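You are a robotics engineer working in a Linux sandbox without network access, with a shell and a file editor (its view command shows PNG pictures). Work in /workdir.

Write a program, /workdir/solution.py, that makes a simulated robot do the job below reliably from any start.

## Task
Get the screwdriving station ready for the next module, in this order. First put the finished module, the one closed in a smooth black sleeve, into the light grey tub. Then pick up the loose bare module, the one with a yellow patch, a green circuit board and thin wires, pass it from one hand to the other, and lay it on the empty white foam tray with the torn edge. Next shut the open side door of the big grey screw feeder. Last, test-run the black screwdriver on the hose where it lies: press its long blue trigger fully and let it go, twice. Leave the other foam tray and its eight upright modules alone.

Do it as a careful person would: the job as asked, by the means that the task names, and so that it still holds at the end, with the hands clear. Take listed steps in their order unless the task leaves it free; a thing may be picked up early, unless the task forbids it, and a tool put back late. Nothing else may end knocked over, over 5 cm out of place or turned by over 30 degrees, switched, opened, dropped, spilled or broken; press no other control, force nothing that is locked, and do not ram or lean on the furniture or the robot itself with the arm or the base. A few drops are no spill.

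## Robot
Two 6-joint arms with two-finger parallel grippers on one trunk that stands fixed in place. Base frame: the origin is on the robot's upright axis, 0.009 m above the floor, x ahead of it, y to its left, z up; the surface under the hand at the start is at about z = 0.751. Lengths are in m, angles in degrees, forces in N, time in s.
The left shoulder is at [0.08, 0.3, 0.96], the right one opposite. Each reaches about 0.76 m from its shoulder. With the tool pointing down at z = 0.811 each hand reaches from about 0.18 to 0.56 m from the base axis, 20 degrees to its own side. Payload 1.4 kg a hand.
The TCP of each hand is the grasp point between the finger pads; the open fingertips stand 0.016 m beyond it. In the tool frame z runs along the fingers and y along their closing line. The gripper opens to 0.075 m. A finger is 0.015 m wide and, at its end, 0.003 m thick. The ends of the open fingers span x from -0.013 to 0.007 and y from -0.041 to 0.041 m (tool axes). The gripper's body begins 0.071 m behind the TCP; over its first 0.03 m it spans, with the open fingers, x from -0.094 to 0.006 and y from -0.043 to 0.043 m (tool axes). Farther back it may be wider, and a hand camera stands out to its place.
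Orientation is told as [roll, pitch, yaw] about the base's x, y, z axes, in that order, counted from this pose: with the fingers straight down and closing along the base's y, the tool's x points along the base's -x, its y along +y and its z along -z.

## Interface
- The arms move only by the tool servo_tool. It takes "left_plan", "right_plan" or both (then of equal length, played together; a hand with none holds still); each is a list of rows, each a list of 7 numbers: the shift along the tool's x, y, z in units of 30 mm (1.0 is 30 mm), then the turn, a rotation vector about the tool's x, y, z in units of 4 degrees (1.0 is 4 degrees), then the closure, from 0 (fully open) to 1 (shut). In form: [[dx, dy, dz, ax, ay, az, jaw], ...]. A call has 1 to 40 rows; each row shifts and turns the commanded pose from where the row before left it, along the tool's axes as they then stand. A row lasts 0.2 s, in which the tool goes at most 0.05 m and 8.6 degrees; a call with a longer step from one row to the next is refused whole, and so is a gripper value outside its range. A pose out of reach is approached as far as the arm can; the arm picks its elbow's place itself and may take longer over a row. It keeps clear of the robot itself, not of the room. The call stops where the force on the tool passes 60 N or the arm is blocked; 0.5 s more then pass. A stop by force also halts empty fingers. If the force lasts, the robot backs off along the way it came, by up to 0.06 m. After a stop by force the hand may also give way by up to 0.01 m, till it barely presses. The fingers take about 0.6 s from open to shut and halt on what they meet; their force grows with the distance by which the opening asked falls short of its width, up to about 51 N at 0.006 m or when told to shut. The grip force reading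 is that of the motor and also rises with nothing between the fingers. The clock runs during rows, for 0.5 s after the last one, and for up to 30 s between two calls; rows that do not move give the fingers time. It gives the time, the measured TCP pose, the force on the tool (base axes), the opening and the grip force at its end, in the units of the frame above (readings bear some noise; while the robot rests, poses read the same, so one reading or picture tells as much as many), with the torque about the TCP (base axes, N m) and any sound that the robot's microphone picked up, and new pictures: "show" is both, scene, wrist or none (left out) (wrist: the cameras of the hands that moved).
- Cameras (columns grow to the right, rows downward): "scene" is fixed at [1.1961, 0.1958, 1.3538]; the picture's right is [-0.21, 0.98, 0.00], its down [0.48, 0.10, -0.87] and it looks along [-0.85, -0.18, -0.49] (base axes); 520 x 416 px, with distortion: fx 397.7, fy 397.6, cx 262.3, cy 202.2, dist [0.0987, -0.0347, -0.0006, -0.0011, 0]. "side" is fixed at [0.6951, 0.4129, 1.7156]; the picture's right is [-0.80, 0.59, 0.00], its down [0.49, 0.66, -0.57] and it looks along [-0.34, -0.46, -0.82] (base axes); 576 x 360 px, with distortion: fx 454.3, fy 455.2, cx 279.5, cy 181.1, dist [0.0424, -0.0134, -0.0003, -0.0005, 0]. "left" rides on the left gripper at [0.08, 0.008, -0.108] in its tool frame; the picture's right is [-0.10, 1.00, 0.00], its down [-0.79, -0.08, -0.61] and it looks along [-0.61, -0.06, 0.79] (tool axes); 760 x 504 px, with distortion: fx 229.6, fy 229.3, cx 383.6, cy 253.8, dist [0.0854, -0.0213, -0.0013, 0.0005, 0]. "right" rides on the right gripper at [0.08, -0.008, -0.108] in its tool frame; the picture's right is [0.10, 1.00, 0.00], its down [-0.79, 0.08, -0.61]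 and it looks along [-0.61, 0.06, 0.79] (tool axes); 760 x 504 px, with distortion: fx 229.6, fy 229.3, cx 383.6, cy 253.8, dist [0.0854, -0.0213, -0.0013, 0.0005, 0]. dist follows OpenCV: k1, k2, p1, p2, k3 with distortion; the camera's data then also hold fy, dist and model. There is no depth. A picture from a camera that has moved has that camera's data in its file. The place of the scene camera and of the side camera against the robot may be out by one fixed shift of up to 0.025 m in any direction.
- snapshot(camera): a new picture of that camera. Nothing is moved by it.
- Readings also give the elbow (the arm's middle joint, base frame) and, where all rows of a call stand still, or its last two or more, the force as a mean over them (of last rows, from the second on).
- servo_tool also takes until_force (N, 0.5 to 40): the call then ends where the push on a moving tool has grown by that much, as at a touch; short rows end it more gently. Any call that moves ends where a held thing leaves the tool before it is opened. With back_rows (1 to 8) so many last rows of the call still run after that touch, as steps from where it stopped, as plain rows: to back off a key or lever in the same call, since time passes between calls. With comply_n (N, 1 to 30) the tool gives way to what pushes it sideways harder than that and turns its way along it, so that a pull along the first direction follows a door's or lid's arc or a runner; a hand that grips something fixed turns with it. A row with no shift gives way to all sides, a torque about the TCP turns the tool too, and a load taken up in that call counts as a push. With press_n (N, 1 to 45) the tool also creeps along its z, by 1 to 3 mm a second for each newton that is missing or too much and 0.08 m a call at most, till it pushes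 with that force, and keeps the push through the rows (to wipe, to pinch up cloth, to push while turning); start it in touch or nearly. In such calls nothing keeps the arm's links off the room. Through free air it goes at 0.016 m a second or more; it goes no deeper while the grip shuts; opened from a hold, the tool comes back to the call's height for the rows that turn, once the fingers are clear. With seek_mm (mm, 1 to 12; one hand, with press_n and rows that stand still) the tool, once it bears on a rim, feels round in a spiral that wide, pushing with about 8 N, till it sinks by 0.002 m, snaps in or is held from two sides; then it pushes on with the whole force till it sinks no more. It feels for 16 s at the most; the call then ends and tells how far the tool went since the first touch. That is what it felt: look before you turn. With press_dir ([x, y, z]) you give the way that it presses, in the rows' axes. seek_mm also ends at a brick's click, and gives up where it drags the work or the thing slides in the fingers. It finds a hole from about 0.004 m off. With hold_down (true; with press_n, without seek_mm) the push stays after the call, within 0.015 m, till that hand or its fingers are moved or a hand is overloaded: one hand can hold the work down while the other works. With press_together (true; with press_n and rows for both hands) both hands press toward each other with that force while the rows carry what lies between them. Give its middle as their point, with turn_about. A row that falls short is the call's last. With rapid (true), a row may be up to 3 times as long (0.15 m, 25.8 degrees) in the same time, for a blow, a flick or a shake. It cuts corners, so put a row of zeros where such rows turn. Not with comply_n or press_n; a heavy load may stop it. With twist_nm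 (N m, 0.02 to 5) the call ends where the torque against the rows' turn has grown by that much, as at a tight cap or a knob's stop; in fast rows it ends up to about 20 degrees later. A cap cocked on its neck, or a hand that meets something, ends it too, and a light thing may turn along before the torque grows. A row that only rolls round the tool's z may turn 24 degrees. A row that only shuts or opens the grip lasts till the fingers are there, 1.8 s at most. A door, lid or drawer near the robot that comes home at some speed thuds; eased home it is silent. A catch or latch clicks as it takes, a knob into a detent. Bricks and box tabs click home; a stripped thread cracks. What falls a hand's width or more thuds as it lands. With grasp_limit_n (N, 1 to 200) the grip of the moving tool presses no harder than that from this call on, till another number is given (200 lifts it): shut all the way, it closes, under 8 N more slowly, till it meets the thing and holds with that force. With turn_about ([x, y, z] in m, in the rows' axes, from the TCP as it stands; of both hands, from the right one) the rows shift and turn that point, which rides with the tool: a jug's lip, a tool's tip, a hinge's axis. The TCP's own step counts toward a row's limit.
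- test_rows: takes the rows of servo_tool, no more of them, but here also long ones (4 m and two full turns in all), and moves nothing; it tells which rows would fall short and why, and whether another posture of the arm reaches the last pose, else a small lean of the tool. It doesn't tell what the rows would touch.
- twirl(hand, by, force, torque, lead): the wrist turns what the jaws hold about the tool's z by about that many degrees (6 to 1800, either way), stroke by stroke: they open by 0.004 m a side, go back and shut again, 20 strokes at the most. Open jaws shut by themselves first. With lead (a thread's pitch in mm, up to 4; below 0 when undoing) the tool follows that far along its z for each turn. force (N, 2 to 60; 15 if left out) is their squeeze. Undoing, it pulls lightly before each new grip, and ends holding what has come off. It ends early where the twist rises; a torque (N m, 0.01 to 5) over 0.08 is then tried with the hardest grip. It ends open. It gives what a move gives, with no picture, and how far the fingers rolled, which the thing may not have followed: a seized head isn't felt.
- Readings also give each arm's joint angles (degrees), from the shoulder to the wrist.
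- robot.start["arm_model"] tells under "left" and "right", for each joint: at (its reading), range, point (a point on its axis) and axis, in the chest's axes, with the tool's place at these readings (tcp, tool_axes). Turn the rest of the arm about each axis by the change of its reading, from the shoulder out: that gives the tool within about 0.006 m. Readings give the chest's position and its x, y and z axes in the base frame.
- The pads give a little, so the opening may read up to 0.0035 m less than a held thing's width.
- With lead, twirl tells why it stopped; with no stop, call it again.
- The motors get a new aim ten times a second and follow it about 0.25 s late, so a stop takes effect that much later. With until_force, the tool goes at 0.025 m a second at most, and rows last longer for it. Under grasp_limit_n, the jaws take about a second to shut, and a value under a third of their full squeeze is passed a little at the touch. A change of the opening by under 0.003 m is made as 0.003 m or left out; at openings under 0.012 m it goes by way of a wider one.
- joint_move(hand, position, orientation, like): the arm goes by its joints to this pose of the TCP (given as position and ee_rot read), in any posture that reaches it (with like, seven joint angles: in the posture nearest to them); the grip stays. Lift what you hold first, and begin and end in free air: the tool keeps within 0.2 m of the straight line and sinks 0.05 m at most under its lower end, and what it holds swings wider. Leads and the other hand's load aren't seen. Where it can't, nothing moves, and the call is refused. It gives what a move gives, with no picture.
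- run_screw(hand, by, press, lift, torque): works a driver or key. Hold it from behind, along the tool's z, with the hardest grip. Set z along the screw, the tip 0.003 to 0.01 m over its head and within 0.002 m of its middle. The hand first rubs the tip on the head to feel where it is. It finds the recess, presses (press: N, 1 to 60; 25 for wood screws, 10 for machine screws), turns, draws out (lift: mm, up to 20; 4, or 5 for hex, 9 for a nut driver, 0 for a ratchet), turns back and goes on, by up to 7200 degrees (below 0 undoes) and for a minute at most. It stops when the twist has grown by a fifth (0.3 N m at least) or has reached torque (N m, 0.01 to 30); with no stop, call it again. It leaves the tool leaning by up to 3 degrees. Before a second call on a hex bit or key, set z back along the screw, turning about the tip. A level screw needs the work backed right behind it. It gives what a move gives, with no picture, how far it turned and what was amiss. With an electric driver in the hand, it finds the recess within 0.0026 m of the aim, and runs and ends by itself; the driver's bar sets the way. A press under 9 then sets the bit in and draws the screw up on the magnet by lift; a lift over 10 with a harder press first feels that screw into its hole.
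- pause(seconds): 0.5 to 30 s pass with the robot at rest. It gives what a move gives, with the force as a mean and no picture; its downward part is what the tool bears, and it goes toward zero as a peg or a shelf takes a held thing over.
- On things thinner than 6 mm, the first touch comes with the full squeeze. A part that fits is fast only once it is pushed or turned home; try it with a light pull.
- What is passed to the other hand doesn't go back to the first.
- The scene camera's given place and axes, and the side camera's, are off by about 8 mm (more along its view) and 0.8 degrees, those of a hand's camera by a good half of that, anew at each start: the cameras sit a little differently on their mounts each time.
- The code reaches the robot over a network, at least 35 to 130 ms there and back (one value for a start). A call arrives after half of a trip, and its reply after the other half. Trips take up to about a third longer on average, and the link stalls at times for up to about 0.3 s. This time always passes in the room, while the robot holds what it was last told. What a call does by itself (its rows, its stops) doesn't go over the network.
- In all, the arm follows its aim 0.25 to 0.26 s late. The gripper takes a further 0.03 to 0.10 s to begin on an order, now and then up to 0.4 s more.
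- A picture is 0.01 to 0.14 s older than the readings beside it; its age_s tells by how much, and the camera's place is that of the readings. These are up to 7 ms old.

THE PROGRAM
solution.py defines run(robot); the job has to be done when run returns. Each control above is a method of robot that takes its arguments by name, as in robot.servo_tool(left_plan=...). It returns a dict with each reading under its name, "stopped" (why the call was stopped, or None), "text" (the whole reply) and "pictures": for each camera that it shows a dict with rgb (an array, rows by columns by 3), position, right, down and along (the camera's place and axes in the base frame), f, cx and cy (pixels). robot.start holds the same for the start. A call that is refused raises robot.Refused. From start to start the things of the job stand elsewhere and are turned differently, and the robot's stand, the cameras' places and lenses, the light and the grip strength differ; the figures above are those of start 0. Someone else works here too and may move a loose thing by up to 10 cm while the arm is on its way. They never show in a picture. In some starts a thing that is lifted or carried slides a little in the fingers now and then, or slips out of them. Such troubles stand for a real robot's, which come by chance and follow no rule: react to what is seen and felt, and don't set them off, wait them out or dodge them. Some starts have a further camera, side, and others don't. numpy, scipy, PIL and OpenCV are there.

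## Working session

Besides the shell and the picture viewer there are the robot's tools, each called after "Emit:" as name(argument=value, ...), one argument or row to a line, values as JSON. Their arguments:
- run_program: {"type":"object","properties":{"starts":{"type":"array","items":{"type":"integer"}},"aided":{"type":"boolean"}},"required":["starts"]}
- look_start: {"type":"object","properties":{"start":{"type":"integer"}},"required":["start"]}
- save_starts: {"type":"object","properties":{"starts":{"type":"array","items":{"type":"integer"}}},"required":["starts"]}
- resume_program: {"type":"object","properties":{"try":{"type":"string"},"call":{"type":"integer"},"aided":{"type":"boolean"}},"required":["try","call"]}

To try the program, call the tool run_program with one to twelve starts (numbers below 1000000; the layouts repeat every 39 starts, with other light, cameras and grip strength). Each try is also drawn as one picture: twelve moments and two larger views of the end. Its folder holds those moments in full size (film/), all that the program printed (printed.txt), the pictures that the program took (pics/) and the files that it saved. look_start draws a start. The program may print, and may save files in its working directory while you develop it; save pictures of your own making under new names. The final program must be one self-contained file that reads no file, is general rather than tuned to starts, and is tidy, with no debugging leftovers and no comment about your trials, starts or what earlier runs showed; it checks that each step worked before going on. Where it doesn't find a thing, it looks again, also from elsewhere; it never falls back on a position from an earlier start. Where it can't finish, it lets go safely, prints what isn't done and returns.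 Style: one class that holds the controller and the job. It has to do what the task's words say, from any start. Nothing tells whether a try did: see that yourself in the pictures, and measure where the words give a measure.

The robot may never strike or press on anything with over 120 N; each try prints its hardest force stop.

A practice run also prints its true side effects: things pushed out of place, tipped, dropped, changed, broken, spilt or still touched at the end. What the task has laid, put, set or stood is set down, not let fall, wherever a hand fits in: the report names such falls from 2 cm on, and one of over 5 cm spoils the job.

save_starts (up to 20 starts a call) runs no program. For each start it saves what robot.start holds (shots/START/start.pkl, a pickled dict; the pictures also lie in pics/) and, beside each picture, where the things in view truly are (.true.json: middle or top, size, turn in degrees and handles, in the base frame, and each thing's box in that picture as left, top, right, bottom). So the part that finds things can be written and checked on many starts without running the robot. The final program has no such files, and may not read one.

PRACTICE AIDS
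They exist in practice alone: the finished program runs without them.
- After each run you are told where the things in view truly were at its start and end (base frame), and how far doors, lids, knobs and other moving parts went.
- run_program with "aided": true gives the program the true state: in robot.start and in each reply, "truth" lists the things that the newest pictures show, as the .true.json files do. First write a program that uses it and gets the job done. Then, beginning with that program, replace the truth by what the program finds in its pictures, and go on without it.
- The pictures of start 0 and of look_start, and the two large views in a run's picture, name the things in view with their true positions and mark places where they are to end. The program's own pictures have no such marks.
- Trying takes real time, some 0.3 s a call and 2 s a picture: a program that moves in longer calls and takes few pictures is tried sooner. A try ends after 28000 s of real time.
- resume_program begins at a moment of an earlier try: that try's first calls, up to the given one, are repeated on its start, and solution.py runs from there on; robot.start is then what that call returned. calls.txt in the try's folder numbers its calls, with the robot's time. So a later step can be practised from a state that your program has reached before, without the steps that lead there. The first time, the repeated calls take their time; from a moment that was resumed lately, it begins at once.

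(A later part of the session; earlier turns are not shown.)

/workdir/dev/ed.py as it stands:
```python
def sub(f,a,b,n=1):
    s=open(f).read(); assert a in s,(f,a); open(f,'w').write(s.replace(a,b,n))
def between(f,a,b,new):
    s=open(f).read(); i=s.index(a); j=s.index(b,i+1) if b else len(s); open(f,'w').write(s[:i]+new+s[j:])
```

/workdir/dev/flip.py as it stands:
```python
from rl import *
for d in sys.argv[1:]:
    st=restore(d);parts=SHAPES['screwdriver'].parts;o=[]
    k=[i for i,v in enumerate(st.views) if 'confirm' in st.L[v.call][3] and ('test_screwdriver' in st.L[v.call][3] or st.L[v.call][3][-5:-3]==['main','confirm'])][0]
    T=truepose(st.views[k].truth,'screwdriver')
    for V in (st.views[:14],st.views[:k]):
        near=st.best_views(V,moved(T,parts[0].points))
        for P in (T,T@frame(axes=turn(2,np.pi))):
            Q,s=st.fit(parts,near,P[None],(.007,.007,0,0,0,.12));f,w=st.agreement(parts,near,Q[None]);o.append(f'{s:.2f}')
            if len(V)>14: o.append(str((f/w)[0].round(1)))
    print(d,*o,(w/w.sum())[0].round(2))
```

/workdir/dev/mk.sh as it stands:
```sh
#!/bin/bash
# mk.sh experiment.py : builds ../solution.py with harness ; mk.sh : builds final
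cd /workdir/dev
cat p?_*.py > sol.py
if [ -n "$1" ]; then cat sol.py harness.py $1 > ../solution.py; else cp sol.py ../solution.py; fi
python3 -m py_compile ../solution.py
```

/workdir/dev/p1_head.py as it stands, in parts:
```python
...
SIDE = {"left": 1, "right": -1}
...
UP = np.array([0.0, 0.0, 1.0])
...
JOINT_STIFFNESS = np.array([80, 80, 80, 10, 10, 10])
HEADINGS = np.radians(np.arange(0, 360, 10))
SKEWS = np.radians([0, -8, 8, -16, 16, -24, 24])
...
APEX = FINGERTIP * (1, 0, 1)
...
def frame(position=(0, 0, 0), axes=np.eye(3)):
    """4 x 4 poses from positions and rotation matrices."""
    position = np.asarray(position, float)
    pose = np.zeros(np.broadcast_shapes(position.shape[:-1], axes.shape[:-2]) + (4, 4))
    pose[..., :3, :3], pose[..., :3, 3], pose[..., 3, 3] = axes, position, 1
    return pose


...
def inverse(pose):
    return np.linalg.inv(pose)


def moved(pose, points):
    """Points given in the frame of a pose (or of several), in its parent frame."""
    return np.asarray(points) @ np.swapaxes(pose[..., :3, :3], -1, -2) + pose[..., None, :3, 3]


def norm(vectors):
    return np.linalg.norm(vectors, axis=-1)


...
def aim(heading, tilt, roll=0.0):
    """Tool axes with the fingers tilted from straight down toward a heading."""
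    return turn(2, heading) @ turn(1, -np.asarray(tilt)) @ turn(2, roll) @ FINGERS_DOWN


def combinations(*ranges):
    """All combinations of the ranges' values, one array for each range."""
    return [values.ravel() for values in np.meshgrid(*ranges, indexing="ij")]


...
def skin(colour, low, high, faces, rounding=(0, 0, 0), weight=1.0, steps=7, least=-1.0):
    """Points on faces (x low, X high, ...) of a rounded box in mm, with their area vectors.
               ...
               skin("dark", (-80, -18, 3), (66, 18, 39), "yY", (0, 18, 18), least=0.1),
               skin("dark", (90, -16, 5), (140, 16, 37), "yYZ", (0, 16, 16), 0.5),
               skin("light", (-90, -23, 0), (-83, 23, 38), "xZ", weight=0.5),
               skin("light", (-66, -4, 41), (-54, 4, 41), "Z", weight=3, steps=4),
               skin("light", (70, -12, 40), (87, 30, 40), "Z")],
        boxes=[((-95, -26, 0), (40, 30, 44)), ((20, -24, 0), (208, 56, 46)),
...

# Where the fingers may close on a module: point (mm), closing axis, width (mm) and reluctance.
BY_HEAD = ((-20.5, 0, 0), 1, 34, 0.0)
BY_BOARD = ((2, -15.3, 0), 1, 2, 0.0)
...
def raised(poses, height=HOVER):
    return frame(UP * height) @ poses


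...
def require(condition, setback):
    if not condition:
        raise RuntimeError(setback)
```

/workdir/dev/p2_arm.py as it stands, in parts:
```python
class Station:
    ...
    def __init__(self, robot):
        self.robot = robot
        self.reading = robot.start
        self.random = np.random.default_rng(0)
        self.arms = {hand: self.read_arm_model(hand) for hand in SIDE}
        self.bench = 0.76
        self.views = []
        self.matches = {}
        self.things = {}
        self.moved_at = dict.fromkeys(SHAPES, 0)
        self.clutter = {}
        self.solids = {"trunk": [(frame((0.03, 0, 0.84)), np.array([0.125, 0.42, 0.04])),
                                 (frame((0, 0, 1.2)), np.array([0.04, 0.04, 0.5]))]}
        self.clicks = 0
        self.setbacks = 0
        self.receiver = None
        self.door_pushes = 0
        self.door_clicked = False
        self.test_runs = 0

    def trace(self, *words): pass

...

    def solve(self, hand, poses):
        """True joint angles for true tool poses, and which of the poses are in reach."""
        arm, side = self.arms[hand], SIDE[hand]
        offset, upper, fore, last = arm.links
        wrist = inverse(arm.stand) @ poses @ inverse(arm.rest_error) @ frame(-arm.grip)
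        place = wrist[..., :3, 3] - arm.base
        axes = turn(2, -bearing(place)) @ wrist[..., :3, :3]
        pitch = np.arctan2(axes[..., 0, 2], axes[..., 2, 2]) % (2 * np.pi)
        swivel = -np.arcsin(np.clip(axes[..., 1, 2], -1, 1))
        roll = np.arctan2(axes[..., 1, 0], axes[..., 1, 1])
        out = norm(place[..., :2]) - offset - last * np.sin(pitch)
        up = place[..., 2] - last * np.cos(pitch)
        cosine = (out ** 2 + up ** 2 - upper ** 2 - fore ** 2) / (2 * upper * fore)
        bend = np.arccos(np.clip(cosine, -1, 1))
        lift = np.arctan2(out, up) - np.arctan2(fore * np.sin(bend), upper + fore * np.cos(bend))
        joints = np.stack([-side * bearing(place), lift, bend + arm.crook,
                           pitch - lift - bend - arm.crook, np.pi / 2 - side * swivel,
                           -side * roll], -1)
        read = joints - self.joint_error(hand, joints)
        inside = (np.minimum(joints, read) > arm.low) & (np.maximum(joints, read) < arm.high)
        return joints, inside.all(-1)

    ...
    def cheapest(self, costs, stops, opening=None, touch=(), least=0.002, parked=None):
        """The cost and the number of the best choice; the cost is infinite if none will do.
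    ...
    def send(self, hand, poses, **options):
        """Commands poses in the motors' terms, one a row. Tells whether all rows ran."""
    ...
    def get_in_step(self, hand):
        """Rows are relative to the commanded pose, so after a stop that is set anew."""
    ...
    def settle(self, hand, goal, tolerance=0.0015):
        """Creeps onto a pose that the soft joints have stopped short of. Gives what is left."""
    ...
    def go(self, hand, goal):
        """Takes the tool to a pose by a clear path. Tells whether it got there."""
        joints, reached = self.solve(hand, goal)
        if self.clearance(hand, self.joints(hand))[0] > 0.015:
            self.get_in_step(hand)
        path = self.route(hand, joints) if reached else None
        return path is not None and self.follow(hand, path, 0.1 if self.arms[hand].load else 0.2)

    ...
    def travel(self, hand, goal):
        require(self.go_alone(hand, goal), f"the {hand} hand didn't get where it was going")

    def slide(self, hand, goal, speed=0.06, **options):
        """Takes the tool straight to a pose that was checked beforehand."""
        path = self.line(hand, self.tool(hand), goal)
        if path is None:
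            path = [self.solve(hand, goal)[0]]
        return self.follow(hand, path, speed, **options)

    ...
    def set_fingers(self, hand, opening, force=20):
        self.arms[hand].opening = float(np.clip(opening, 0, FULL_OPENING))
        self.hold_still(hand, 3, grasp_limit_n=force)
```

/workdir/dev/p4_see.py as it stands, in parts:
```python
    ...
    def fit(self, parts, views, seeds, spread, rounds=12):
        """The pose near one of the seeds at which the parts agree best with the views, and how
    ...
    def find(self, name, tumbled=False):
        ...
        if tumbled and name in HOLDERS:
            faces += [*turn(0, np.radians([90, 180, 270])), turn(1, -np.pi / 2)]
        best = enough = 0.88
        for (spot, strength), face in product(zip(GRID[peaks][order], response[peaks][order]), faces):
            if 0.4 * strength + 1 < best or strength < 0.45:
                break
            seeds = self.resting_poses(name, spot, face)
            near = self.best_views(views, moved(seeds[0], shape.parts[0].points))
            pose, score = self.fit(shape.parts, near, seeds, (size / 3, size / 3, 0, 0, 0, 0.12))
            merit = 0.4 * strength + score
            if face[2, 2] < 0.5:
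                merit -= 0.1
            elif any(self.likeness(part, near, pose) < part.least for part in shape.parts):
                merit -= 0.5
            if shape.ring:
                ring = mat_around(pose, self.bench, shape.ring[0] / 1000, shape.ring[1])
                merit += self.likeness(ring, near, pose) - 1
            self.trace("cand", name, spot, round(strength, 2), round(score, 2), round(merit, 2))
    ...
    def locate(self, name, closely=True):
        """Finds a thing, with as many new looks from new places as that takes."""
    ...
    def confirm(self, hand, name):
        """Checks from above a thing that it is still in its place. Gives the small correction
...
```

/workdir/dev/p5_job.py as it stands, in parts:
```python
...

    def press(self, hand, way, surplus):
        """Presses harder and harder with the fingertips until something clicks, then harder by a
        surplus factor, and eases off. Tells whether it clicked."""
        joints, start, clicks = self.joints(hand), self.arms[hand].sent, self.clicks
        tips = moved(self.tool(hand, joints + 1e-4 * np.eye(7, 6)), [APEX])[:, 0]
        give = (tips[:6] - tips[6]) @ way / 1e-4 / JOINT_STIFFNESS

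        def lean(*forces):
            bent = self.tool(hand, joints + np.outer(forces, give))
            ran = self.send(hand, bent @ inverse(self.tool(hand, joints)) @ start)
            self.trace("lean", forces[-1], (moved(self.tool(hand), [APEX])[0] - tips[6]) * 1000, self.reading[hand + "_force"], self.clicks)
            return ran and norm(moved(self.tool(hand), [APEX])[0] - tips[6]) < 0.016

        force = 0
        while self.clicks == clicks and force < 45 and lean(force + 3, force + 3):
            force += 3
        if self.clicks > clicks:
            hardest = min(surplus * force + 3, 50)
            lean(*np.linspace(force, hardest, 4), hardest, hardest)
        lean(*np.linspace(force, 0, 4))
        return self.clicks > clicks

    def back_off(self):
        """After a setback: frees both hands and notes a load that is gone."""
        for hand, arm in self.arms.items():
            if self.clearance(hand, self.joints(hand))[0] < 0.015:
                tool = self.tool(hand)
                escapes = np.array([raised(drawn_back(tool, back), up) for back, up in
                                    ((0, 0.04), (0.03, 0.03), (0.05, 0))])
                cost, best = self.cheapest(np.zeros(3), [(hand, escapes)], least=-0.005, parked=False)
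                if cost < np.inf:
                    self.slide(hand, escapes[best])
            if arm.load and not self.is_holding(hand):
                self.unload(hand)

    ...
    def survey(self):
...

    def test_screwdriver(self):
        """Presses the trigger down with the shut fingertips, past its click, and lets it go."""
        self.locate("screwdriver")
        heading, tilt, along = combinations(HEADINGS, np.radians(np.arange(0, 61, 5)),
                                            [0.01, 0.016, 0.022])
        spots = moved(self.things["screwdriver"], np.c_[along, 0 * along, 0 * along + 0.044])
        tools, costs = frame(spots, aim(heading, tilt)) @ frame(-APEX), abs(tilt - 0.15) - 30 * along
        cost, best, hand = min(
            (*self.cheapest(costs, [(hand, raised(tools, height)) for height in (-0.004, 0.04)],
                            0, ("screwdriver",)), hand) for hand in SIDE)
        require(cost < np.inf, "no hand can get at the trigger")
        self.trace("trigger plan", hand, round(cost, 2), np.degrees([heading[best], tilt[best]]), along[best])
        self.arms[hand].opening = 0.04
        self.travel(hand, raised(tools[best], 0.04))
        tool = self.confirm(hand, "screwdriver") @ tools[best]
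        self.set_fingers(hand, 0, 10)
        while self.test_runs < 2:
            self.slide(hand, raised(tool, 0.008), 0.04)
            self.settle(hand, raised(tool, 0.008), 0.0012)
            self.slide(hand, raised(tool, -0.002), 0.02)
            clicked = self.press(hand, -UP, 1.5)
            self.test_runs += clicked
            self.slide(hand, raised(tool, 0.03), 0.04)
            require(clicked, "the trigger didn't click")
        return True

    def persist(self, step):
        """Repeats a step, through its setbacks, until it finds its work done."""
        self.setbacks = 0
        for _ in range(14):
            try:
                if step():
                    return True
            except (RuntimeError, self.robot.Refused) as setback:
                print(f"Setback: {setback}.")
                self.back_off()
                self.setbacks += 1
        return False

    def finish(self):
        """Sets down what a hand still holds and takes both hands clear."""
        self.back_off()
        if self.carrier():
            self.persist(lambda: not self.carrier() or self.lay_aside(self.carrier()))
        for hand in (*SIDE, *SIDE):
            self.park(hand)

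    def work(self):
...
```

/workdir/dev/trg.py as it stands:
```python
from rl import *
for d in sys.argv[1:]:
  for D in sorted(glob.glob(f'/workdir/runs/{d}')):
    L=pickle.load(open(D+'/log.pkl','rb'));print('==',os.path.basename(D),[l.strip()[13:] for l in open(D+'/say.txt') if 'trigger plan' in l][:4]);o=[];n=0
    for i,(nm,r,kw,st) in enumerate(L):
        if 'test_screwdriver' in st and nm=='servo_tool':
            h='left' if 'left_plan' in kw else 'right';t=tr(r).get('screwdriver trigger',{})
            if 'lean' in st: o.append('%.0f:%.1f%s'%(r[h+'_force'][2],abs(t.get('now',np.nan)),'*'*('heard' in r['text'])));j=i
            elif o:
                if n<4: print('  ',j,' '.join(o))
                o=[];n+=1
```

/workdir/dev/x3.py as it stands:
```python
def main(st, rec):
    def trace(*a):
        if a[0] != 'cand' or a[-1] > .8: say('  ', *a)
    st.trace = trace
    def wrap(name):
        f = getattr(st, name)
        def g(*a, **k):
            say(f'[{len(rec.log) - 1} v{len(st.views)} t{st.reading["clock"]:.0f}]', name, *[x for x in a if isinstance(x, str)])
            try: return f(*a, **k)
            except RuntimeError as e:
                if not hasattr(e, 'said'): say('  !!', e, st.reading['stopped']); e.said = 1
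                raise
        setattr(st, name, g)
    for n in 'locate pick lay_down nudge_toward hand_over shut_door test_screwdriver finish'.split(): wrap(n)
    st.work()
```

```bash
cd /workdir/dev && python3 - <<'E'
from ed import *
sub('flip.py',"st.L[v.call][3][-5:-3]==['main','confirm']","'persist' not in st.L[v.call][3] and 'main' in st.L[v.call][3]")
sub('p1_head.py','''"yYZ", (0, 16, 16), 0.5),''','''"yYZ", (0, 16, 16), 1.5),''')
sub('p1_head.py','''(87, 30, 40), "Z")],''','''(87, 30, 40), "Z", weight=2)],''')
E
./mk.sh x3.py; python3 flip.py 013_start31 016_start35 013_start5 013_start3 012_start4 013_start10 013_start29 013_start7 013_start19 012_start1 012_start2 012_start11
```

```text
013_start31 0.86 0.66 0.79 [1.  0.6 0.5 0.2 0.9 1. ] 0.68 [ 1.   0.6 -0.   0.5  1.   0.3] [0.48 0.3  0.11 0.01 0.02 0.09]
016_start35 0.78 0.60 0.85 [1.  0.6 0.5 0.5 0.9 1. ] 0.71 [ 1.   0.6 -0.1  0.8  1.   0.3] [0.55 0.22 0.1  0.01 0.02 0.1 ]
013_start5 0.82 0.55 0.81 [0.9 0.6 0.4 0.7 0.9 1. ] 0.64 [ 0.9  0.6 -0.1  0.8  1.   0.3] [0.49 0.23 0.14 0.01 0.02 0.11]
013_start3 0.83 0.58 0.84 [1.  0.7 0.4 0.7 0.9 1. ] 0.63 [ 1.   0.6 -0.1  0.6  0.9  0.3] [0.47 0.22 0.18 0.02 0.01 0.1 ]
012_start4 0.81 0.60 0.57 [0.7 0.5 0.5 0.8 1.  1. ] 0.50 [ 0.7  0.4 -0.   0.6  1.   0.7] [0.34 0.49 0.12 0.02 0.01 0.02]
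013_start10 0.81 0.62 0.71 [0.9 0.5 0.3 0.9 0.8 0.9] 0.56 [ 0.9  0.5 -0.1  0.4  0.9  0.4] [0.48 0.23 0.17 0.02 0.   0.09]
013_start29 0.81 0.60 0.79 [1.  0.5 0.5 0.7 0.9 1. ] 0.65 [1.  0.5 0.  0.5 0.9 0.4] [0.47 0.26 0.17 0.02 0.02 0.07]
013_start7 0.80 0.53 0.75 [0.9 0.6 0.5 0.7 1.  1. ] 0.61 [ 0.9  0.6 -0.1  0.6  0.9  0.1] [0.42 0.35 0.12 0.03 0.02 0.06]
013_start19 0.78 0.61 0.64 [0.7 0.6 0.3 0.5 0.9 0.9] 0.49 [0.7 0.6 0.  0.7 0.9 0.2] [0.37 0.32 0.21 0.01 0.01 0.08]
012_start1 0.77 0.50 0.72 [0.9 0.6 0.5 0.5 1.  1. ] 0.54 [ 0.9  0.5 -0.1  0.6  0.9  0.1] [0.39 0.31 0.16 0.03 0.02 0.08]
012_start2 0.81 0.62 0.78 [0.9 0.6 0.5 0.4 0.9 0.9] 0.64 [ 0.9  0.6 -0.2  0.5  0.9  0.1] [0.54 0.21 0.1  0.05 0.02 0.09]
012_start11 0.86 0.61 0.79 [1.  0.6 0.4 0.3 0.9 1. ] 0.65 [ 1.   0.5 -0.   0.6  0.9  0.2] [0.45 0.3  0.13 0.01 0.02 0.08]
```

```bash
cd /workdir/dev && python3 - <<'E'
from ed import *
sub('p1_head.py','''skin("dark", (90, -16, 5)''','''skin("solid", (90, -16, 5)''')
sub('p1_head.py','HEADINGS =','WRIST_STRENGTH = 3.6\nHEADINGS =')
sub('p4_see.py','''            pose, score = self.fit(shape.parts, near, seeds, (size / 3, size / 3, 0, 0, 0, 0.12))
''','''            spread = (size / 3, size / 3, 0, 0, 0, 0.12)
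            pose, score = max((self.fit(shape.parts, near, half, spread)
                               for half in np.split(seeds, 2)), key=lambda found: found[1])
''')
sub('p2_arm.py','''    def solve(self, hand, poses):''','''    def leverage(self, hand, joints):
        """How the fingertips move with a turn of each joint."""
        tools = self.tool(hand, joints[..., None, :] + 1e-4 * np.eye(7, 6))
        tips = moved(tools, [APEX])[..., 0, :]
        return (tips[..., :6, :] - tips[..., 6:, :]) / 1e-4

    def solve(self, hand, poses):''')
between('p5_job.py','    def press(','    def back_off','''    def press(self, hand, way, surplus):
        """Presses harder and harder with the fingertips until something clicks, then harder by a
        surplus factor, and eases off. Tells whether it clicked.

        Far out, the wrist is too weak for a square push, so that is slanted a little.
        """
        joints, start, clicks = self.joints(hand), self.arms[hand].sent, self.clicks
        tool, levers = self.tool(hand), self.leverage(hand, joints)
        longest = max(levers[3:], key=lambda lever: abs(lever @ way))
        relief = np.sign(longest @ way) * ((longest @ way) * way - longest)
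        slant = np.clip((abs(longest @ way) - WRIST_STRENGTH / 45) / norm(relief), 0, 0.17)
        torques = levers @ (way + slant * relief / norm(relief))
        most = min(45, WRIST_STRENGTH / abs(torques[3:]).max())

        def lean(*forces):
            bent = self.tool(hand, joints + np.outer(forces, torques / JOINT_STIFFNESS))
            ran = self.send(hand, bent @ inverse(tool) @ start)
            self.trace("lean", forces[-1], (self.tool(hand) - tool)[:3, 3] * 1000, self.reading[hand + "_force"], self.clicks)
            gone, asked = (norm((pose - tool)[:3, 3]) for pose in (self.tool(hand), bent[-1]))
            return ran and gone < 0.012 + 0.06 * asked

        for force in np.linspace(0, most, int(most / 3) + 1)[1:]:
            held = lean(force, force)
            if self.clicks > clicks or not held:
                break
        if held:
            hardest = min(surplus * force + 3, most)
            lean(*np.linspace(force, hardest, 4), hardest, hardest)
        if not self.reading["stopped"]:
            lean(*np.linspace(force, 0, 5))
        return self.clicks > clicks

''')
between('p5_job.py','    def test_screwdriver(','    def persist','''    def test_screwdriver(self):
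        """Presses the trigger down with the shut fingertips, past its click, and lets it go.
        The hand stands so that the wrist has the least to bear."""
        require(self.trigger_misses < 5, "the trigger doesn't give")
        self.locate("screwdriver")
        heading, tilt, roll = combinations(HEADINGS, np.radians(np.arange(0, 63, 1.5)),
                                           np.radians([0, -90, 90]))
        spot = moved(self.things["screwdriver"], [TRIGGER_END])[0]
        tools, choices = frame(spot, aim(heading, tilt, roll)) @ frame(-APEX), []
        for hand in SIDE:
            levers = self.leverage(hand, self.solve(hand, tools)[0])[:, 3:, 2]
            costs = 100 * np.maximum(abs(levers).max(1), 0.07) + 3 * abs(tilt - 0.1)
            stops = [(hand, raised(tools, height)) for height in (-0.004, 0.04)]
            choices.append((*self.cheapest(costs + tilt * abs(roll), stops, 0, ["screwdriver"]), hand))
        cost, best, hand = min(choices)
        require(cost < np.inf, "no hand can get at the trigger")
        self.trace("trigger plan", hand, round(cost, 2), np.degrees([heading[best], tilt[best], roll[best]]))
        self.arms[hand].opening = 0.04
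        self.travel(hand, raised(tools[best], 0.04))
        tool = self.confirm(hand, "screwdriver") @ tools[best]
        self.set_fingers(hand, 0, 10)
        while self.test_runs < 2:
            require(not self.reading["stopped"], "the hand was stopped at the trigger")
            self.slide(hand, raised(tool, 0.008), 0.04)
            require(self.settle(hand, raised(tool, 0.008), 0.0012) < 0.005,
                    "the fingers didn't get over the trigger")
            self.slide(hand, raised(tool, -0.002), 0.02)
            clicked = self.press(hand, -UP, 1.3)
            self.test_runs += clicked
            self.trigger_misses += not clicked
            self.slide(hand, raised(tool, 0.04), 0.04)
            self.get_in_step(hand)
            require(clicked, "the trigger didn't click")
        return True

''')
sub('p5_job.py','''            require(not self.reading["stopped"], "the hand was stopped at the trigger")\n''','')
sub('p2_arm.py','        self.test_runs = 0\n','        self.test_runs = 0\n        self.trigger_misses = 0\n')
sub('p1_head.py','\n# Where the fingers may close','\nTRIGGER_END = (0.026, 0, 0.044)\n\n# Where the fingers may close')
open('x4.py','w').write(open('x3.py').read().replace('    st.work()','    st.survey(); st.persist(st.test_screwdriver); st.finish()'))
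E
./mk.sh x4.py
```

```text
(no output)
```

Emit:
run_program(
  starts=[10,35,29,5],
  aided=true,
)

```text
start 10: the program ran to its end; ended at 280 s after 159 calls; force stops 0; side effects: none; picture: runs/017_start10/film.png
truly, at the start (base frame, m): sleeved module middle [0.53, -0.074, 0.762], turned -14.0 degrees; pass tub middle [0.438, 0.268, 0.772], turned -52.0 degrees; electronics module middle [0.463, -0.024, 0.763], turned 64.0 degrees; torn foam tray middle [0.733, 0.276, 0.761], turned 63.0 degrees; separator door middle [0.79, 0.056, 0.968], turned to 40.0 degrees (shut 0.0, open 110.0); screwdriver trigger middle [0.708, -0.123, 0.796], turned to -0.0 degrees (shut 0.0, open 3.0); round sticker middle [0.487, 0.285, 0.754], turned 26.0 degrees; tape strip middle [0.501, 0.208, 0.754], turned -45.0 degrees; screwdriver direction switch middle [0.7, -0.184, 0.794], slid to -0.004 (shut -0.004, open 0.004); reject tub middle [0.31, 0.664, 0.772], turned -40.0 degrees; auto-feed screwdriver middle [0.7, -0.058, 0.776], turned -94.0 degrees; clear screw tube middle [0.747, -0.076, 0.817]
truly, at the end (base frame, m): sleeved module middle [0.53, -0.074, 0.762], turned -14.0 degrees; pass tub middle [0.438, 0.268, 0.772], turned -52.0 degrees; electronics module middle [0.463, -0.024, 0.763], turned 64.0 degrees; torn foam tray middle [0.733, 0.276, 0.761], turned 63.0 degrees; separator door middle [0.79, 0.056, 0.968], turned to 40.0 degrees (shut 0.0, open 110.0); screwdriver trigger middle [0.701, -0.125, 0.796], turned to -0.0 degrees (shut 0.0, open 3.0); module holder middle [0.073, 0.589, 0.768], turned -41.0 degrees; reject tub middle [0.31, 0.664, 0.772], turned -40.0 degrees; module tester middle [0.144, 0.806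, 0.796], turned -44.0 degrees; round sticker middle [0.487, 0.285, 0.754], turned 26.0 degrees; belt speed dial middle [0.361, 0.859, 0.928], turned to 0.0 degrees (shut -100.0, open 100.0); belt stop button middle [0.332, 0.895, 0.928], slid to -0.0 (shut 0.0, open 0.002); tape strip middle [0.501, 0.208, 0.754], turned -45.0 degrees
truly, parts that move: separator door turns from 0 (shut) to 110 (open) degrees: 40 at the start, 40 to 40 on the way, 40 at the end; screwdriver trigger turns from 0 (shut) to 3 (open) degrees: -0 at the start, -0 to 0.8 on the way, -0 at the end; screwdriver direction switch slides from -4 (shut) to 4 (open) mm: -4 at the start, -4 to -4 on the way, -4 at the end; tester power switch turns from -24 (shut) to 24 (open) degrees: -24 at the start, -24 to -24 on the way, -24 at the end; test button slides from 0 (shut) to 2 (open) mm: -0 at the start, -0 to -0 on the way, -0 at the end; belt speed dial turns from -100 (shut) to 100 (open) degrees: 0 at the start, 0 to 0 on the way, 0 at the end; tester lid turns from 0 (shut) to 105 (open) degrees: 105 at the start, 105 to 105 on the way, 105 at the end; belt stop button slides from 0 (shut) to 2 (open) mm: -0 at the start, -0 to -0 on the way, -0 at the end

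start 35: the program ran to its end; ended at 246 s after 136 calls; force stops 0; side effects: none; picture: runs/017_start35/film.png
truly, at the start (base frame, m): sleeved module middle [0.534, -0.003, 0.767], turned -18.0 degrees; pass tub middle [0.387, 0.362, 0.775], turned -95.0 degrees; electronics module middle [0.541, 0.203, 0.768], turned -17.0 degrees; torn foam tray middle [0.762, 0.351, 0.766], turned -124.0 degrees; separator door middle [0.801, 0.111, 0.973], turned to 40.0 degrees (shut 0.0, open 110.0); screwdriver trigger middle [0.709, -0.063, 0.801], turned to -0.0 degrees (shut 0.0, open 3.0); tape strip middle [0.523, 0.28, 0.759], turned -48.0 degrees; round sticker middle [0.514, 0.359, 0.759], turned 22.0 degrees; screwdriver direction switch middle [0.697, -0.123, 0.799], slid to -0.004 (shut -0.004, open 0.004); auto-feed screwdriver middle [0.705, 0.003, 0.781], turned -98.0 degrees
truly, at the end (base frame, m): sleeved module middle [0.534, -0.003, 0.767], turned -18.0 degrees; pass tub middle [0.387, 0.362, 0.775], turned -95.0 degrees; electronics module middle [0.541, 0.203, 0.768], turned -17.0 degrees; torn foam tray middle [0.762, 0.351, 0.766], turned -124.0 degrees; separator door middle [0.801, 0.111, 0.973], turned to 40.0 degrees (shut 0.0, open 110.0); screwdriver trigger middle [0.678, -0.069, 0.801], turned to -0.0 degrees (shut 0.0, open 3.0); module holder middle [0.119, 0.687, 0.775], turned -45.0 degrees; reject tub middle [0.36, 0.748, 0.775], turned -44.0 degrees; round sticker middle [0.514, 0.359, 0.759], turned 22.0 degrees; test button middle [0.196, 0.863, 0.82], slid to -0.0 (shut 0.0, open 0.002); tape strip middle [0.523, 0.28, 0.759], turned -48.0 degrees
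truly, parts that move: separator door turns from 0 (shut) to 110 (open) degrees: 40 at the start, 40 to 40 on the way, 40 at the end; screwdriver trigger turns from 0 (shut) to 3 (open) degrees: -0 at the start, -0 to 1.7 on the way, -0 at the end; screwdriver direction switch slides from -4 (shut) to 4 (open) mm: -4 at the start, -4 to -4 on the way, -4 at the end; manual feed button slides from 0 (shut) to 2 (open) mm: -0 at the start, -0 to -0 on the way, -0 at the end; change bit button slides from 0 (shut) to 2 (open) mm: -0 at the start, -0 to -0 on the way, -0 at the end; vibration dial turns from -110 (shut) to 110 (open) degrees: 0 at the start, 0 to 0 on the way, 0 at the end; hopper lid turns from 0 (shut) to 108 (open) degrees: -0 at the start, -0 to -0 on the way, -0 at the end; counter reset button slides from 0 (shut) to 2 (open) mm: -0 at the start, -0 to -0 on the way, -0 at the end

start 29: the program ran to its end; ended at 308 s after 181 calls; force stops 0; side effects: none; picture: runs/017_start29/film.png
truly, at the start (base frame, m): sleeved module middle [0.506, -0.057, 0.766], turned -20.0 degrees; pass tub middle [0.491, 0.076, 0.774], turned -55.0 degrees; electronics module middle [0.378, -0.037, 0.766], turned -9.0 degrees; torn foam tray middle [0.68, 0.282, 0.764], turned -41.0 degrees; separator door middle [0.779, 0.036, 0.971], turned to 33.0 degrees (shut 0.0, open 110.0); screwdriver trigger middle [0.677, -0.126, 0.8], turned to -0.0 degrees (shut 0.0, open 3.0); round sticker middle [0.503, 0.305, 0.758], turned 20.0 degrees; tape strip middle [0.508, 0.226, 0.758], turned -51.0 degrees; screwdriver direction switch middle [0.662, -0.185, 0.797], slid to -0.004 (shut -0.004, open 0.004); auto-feed screwdriver middle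 [0.676, -0.06, 0.779], turned -100.0 degrees; clear screw tube middle [0.721, -0.083, 0.82]; reject tub middle [0.368, 0.701, 0.774], turned -46.0 degrees; screwdriver hose bundle middle [0.799, -0.168, 0.765]
truly, at the end (base frame, m): sleeved module middle [0.506, -0.057, 0.766], turned -20.0 degrees; pass tub middle [0.491, 0.076, 0.774], turned -55.0 degrees; electronics module middle [0.378, -0.037, 0.766], turned -9.0 degrees; torn foam tray middle [0.68, 0.282, 0.764], turned -41.0 degrees; separator door middle [0.779, 0.036, 0.971], turned to 33.0 degrees (shut 0.0, open 110.0); screwdriver trigger middle [0.668, -0.128, 0.8], turned to -0.0 degrees (shut 0.0, open 3.0); module holder middle [0.125, 0.652, 0.772], turned -47.0 degrees; reject tub middle [0.368, 0.701, 0.774], turned -46.0 degrees; round sticker middle [0.503, 0.305, 0.758], turned 20.0 degrees; module tester middle [0.219, 0.86, 0.799], turned -50.0 degrees; tape strip middle [0.508, 0.226, 0.758], turned -51.0 degrees
truly, parts that move: separator door turns from 0 (shut) to 110 (open) degrees: 33 at the start, 33 to 33 on the way, 33 at the end; screwdriver trigger turns from 0 (shut) to 3 (open) degrees: -0 at the start, -0 to 0.4 on the way, -0 at the end; screwdriver direction switch slides from -4 (shut) to 4 (open) mm: -4 at the start, -4 to -4 on the way, -4 at the end; tester power switch turns from -24 (shut) to 24 (open) degrees: -24 at the start, -24 to -24 on the way, -24 at the end; manual feed button slides from 0 (shut) to 2 (open) mm: -0 at the start, -0 to -0 on the way, -0 at the end; change bit button slides from 0 (shut) to 2 (open) mm: -0 at the start, -0 to -0 on the way, -0 at the end; vibration dial turns from -110 (shut) to 110 (open) degrees: 0 at the start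, 0 to 0 on the way, 0 at the end; hopper lid turns from 0 (shut) to 108 (open) degrees: -0 at the start, -0 to -0 on the way, -0 at the end

start 5: the program ran to its end; ended at 155 s after 88 calls; force stops 0; side effects: none; picture: runs/017_start5/film.png
truly, at the start (base frame, m): sleeved module middle [0.394, -0.175, 0.77], turned -60.0 degrees; pass tub middle [0.559, 0.185, 0.779], turned 3.0 degrees; electronics module middle [0.333, 0.064, 0.771], turned 2.0 degrees; torn foam tray middle [0.656, -0.048, 0.769], turned -10.0 degrees; separator door middle [0.668, -0.272, 0.976], turned to 40.0 degrees (shut 0.0, open 110.0); screwdriver trigger middle [0.483, -0.338, 0.805], turned to -0.0 degrees (shut 0.0, open 3.0); screwdriver direction switch middle [0.434, -0.374, 0.802], slid to -0.004 (shut -0.004, open 0.004); auto-feed screwdriver middle [0.524, -0.287, 0.784], turned -140.0 degrees; clear screw tube middle [0.544, -0.333, 0.825]; screwdriver hose bundle middle [0.556, -0.449, 0.769]; round sticker middle [0.624, 0.105, 0.762], turned -20.0 degrees; vibration dial middle [0.651, -0.382, 1.07], turned to 0.0 degrees (shut -110.0, open 110.0); feeder power switch middle [0.625, -0.452, 1.077], turned to 24.0 degrees (shut -24.0, open 24.0); tape strip middle [0.577, 0.041, 0.762], turned -91.0 degrees; screw feeder middle [0.757, -0.427, 0.912], turned -173.0 degrees; module holder middle [0.554, 0.613, 0.778], turned -87.0 degrees
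truly, at the end (base frame, m): sleeved module middle [0.394, -0.175, 0.77], turned -60.0 degrees; pass tub middle [0.559, 0.185, 0.779], turned 3.0 degrees; electronics module middle [0.333, 0.064, 0.771], turned 2.0 degrees; torn foam tray middle [0.656, -0.048, 0.769], turned -10.0 degrees; separator door middle [0.668, -0.272, 0.976], turned to 40.0 degrees (shut 0.0, open 110.0); screwdriver trigger middle [0.483, -0.338, 0.805], turned to -0.0 degrees (shut 0.0, open 3.0); screwdriver direction switch middle [0.434, -0.374, 0.802], slid to -0.004 (shut -0.004, open 0.004); clear screw tube middle [0.544, -0.333, 0.825]; auto-feed screwdriver middle [0.524, -0.287, 0.784], turned -140.0 degrees; screwdriver hose bundle middle [0.556, -0.449, 0.769]; module holder middle [0.554, 0.613, 0.778], turned -87.0 degrees; feeder power switch middle [0.625, -0.452, 1.077], turned to 24.0 degrees (shut -24.0, open 24.0)
truly, parts that move: separator door turns from 0 (shut) to 110 (open) degrees: 40 at the start, 40 to 40 on the way, 40 at the end; screwdriver trigger turns from 0 (shut) to 3 (open) degrees: -0 at the start, -0 to 3.4 on the way, -0 at the end; screwdriver direction switch slides from -4 (shut) to 4 (open) mm: -4 at the start, -4 to -4 on the way, -4 at the end; vibration dial turns from -110 (shut) to 110 (open) degrees: 0 at the start, 0 to 0 on the way, 0 at the end; feeder power switch turns from -24 (shut) to 24 (open) degrees: 24 at the start, 24 to 24 on the way, 24 at the end; counter reset button slides from 0 (shut) to 2 (open) mm: -0 at the start, -0 to -0 on the way, -0 at the end; manual feed button slides from 0 (shut) to 2 (open) mm: -0 at the start, -0 to -0 on the way, -0 at the end; change bit button slides from 0 (shut) to 2 (open) mm: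 -0 at the start, -0 to -0 on the way, -0 at the end
```

```bash
cd /workdir/dev; python3 trg.py '017*'; python3 rev.py '017*' | cut -c1-400
```

```text
== 017_start10 ['right 18.01 [60.  61.5  0. ]', 'right 18.26 [340.   58.5   0. ]', 'right 18.31 [60.  61.5  0. ]', 'right 18.07 [60.  61.5  0. ]']
   77 4:0.0 6:0.0 9:0.0 11:0.0 14:0.0 16:0.4 16:0.0 19:0.0 3:0.0
   94 2:0.0 5:0.0 9:0.0 12:0.0 14:0.0 17:0.0 18:0.0 21:0.0 4:0.0
   121 5:0.0 6:0.0 7:0.0 11:0.0 15:0.0 17:0.0 20:0.1 21:0.5 11:0.4
   137 2:0.0 4:0.0 8:0.0 12:0.0 14:0.0 16:0.0 17:0.0 -1:0.0
== 017_start29 ['right 15.13 [330.   58.5   0. ]', 'right 15.19 [330.   58.5   0. ]', 'right 15.26 [70.  61.5  0. ]', 'right 15.71 [60.  52.5  0. ]']
   64 4:0.0 7:0.0 9:0.0 11:0.0 15:0.0 17:0.0 19:0.0 23:0.0 24:0.0 27:0.0 -0:0.0
   84 5:0.0 7:0.0 10:0.0 12:0.4 15:0.0 17:0.0 20:0.0 23:0.0 25:0.0 3:0.0
   119 2:0.0 6:0.0 9:0.0 12:0.3 13:0.0 15:0.0 16:0.0 19:0.0 -2:0.0
   153 4:0.0 7:0.0 10:0.0 12:0.1 12:0.0 15:0.1 17:0.1 0:0.0
== 017_start35 ['right 21.56 [40.  58.5  0. ]', 'right 21.69 [20.  55.5  0. ]', 'right 21.24 [50.  61.5  0. ]', 'right 21.19 [20. 54.  0.]']
   60 4:0.0 7:0.0 11:0.0 13:0.0 16:0.3 18:0.5 4:0.0
   90 3:0.0 5:0.0 9:0.0 13:0.0 13:0.1 17:1.0 19:1.6 4:0.0*
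   106 4:0.0 6:0.0 9:0.0 12:0.0 14:0.1 15:0.5 17:0.9 4:0.0
   133 4:0.0 7:0.0 10:0.0 12:0.0 13:0.2 18:0.7 20:1.7* 4:0.0*
== 017_start5 ['right 7.89 [10.   7.5 90. ]']
   69 7:0.0 11:0.0 14:0.0 16:0.0 18:0.2 20:0.8 24:1.0 25:1.5 27:1.8 29:2.1* 40:3.4 3:0.0
   85 8:0.0 9:0.0 13:0.0 16:0.0 18:0.4 21:0.7 23:1.0 25:1.5 27:1.7 28:2.2* 40:3.4 5:0.0
== 017_start10
   c.screw 0.85/5,0.75/5,0.89/7,0.84/8,0.88/3,0.84/6,0.88/4
   45 v18 t82:!! the fingers didn't get over the trigger None
   59 v21 t121:!! the trigger didn't click None
   79 v22 t151:!! the trigger didn't click None
   96 v23 t178:!! the screwdriver is not where it was None
   99 v24 t184:!! the trigger didn't click None
   123 v27 t226:!! the trigger didn't click None
   138 v28 t248:!! the trigger didn't click None
   158 v29 t275:!! the trigger doesn't give None
   158 v29 t275:!! the trigger doesn't give None
   158 v29 t275:!! the trigger doesn't give None
   158 v29 t275:!! the trigger doesn't give None
   158 v29 t275:!! the trigger doesn't give None
   77:test_screwdriver>press>lean r STOP stopped in row 2 (right hand): the arm was blocked | 84:test_screwdriver>settle r F16 | 94:test_screwdriver>press>lean r STOP stopped in row 2 (right hand): the arm was blocked | 94:test_screwdriver>press>lean screwdriver direction switch moved 3 | 95:test_screwdriver>slide screwdriver direction switch moved 3 | 120:test_screwdriver>press>lean clear screw t
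== 017_start29
   c.screw 0.74/6,0.72/4,0.89/9,0.9/5,0.78/5,0.78/8,0.76/4,0.89/6
   39 v16 t66:!! the trigger didn't click None
   65 v19 t115:!! the trigger didn't click None
   85 v20 t143:!! the screwdriver is not where it was None
   88 v21 t151:!! the fingers didn't get over the trigger None
   101 v24 t176:!! the trigger didn't click None
   120 v25 t204:!! the screwdriver is not where it was None
   123 v26 t208:!! the fingers didn't get over the trigger None
   136 v29 t230:!! the trigger didn't click None
   154 v30 t258:!! the screwdriver is not where it was None
   157 v31 t264:!! the trigger didn't click None
   180 v34 t304:!! the trigger doesn't give None
   180 v34 t304:!! the trigger doesn't give None
   119:test_screwdriver>press>lean clear screw tube moved 3 | 119:test_screwdriver>press>lean screwdriver direction switch moved 3 | 120:test_screwdriver>slide auto-feed screwdriver moved 4 | 153:test_screwdriver>press>lean clear screw tube moved 5 | 153:test_screwdriver>press>lean screwdriver direction switch moved 9 | 173:test_screwdriver>press>lean auto-feed screwdriver moved 3
== 017_start35
   c.screw 0.86/6,0.84/12,0.86/6,0.84/3,0.71/19,0.81/3
   39 v16 t64:!! the trigger didn't click None
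   62 v19 t120:!! the screwdriver is not where it was None
   64 v20 t123:!! the fingers didn't get over the trigger None
   77 v23 t147:!! the trigger didn't click None
   108 v24 t187:!! the screwdriver is not where it was None
   43:locate>look_at r F16 | 45:test_screwdriver>travel r F16 | 60:test_screwdriver>press>lean r STOP stopped in row 2 (right hand): the arm was blocked | 61:test_screwdriver>slide clear screw tube moved 5 | 61:test_screwdriver>slide auto-feed screwdriver moved 4 | 61:test_screwdriver>slide screwdriver direction switch moved 9 | 90:test_screwdriver>press>lean r STOP stopped in row 2 (right hand): 
== 017_start5
   c.screw 0.9/1
   
```

```bash
cd /workdir/dev && wc -l p*.py x*.py
```

```text
  271 p1_head.py
  380 p2_arm.py
  219 p3_cal.py
  293 p4_see.py
  482 p5_job.py
   23 x1.py
   48 x2.py
   15 x3.py
   15 x4.py
 1746 total
```

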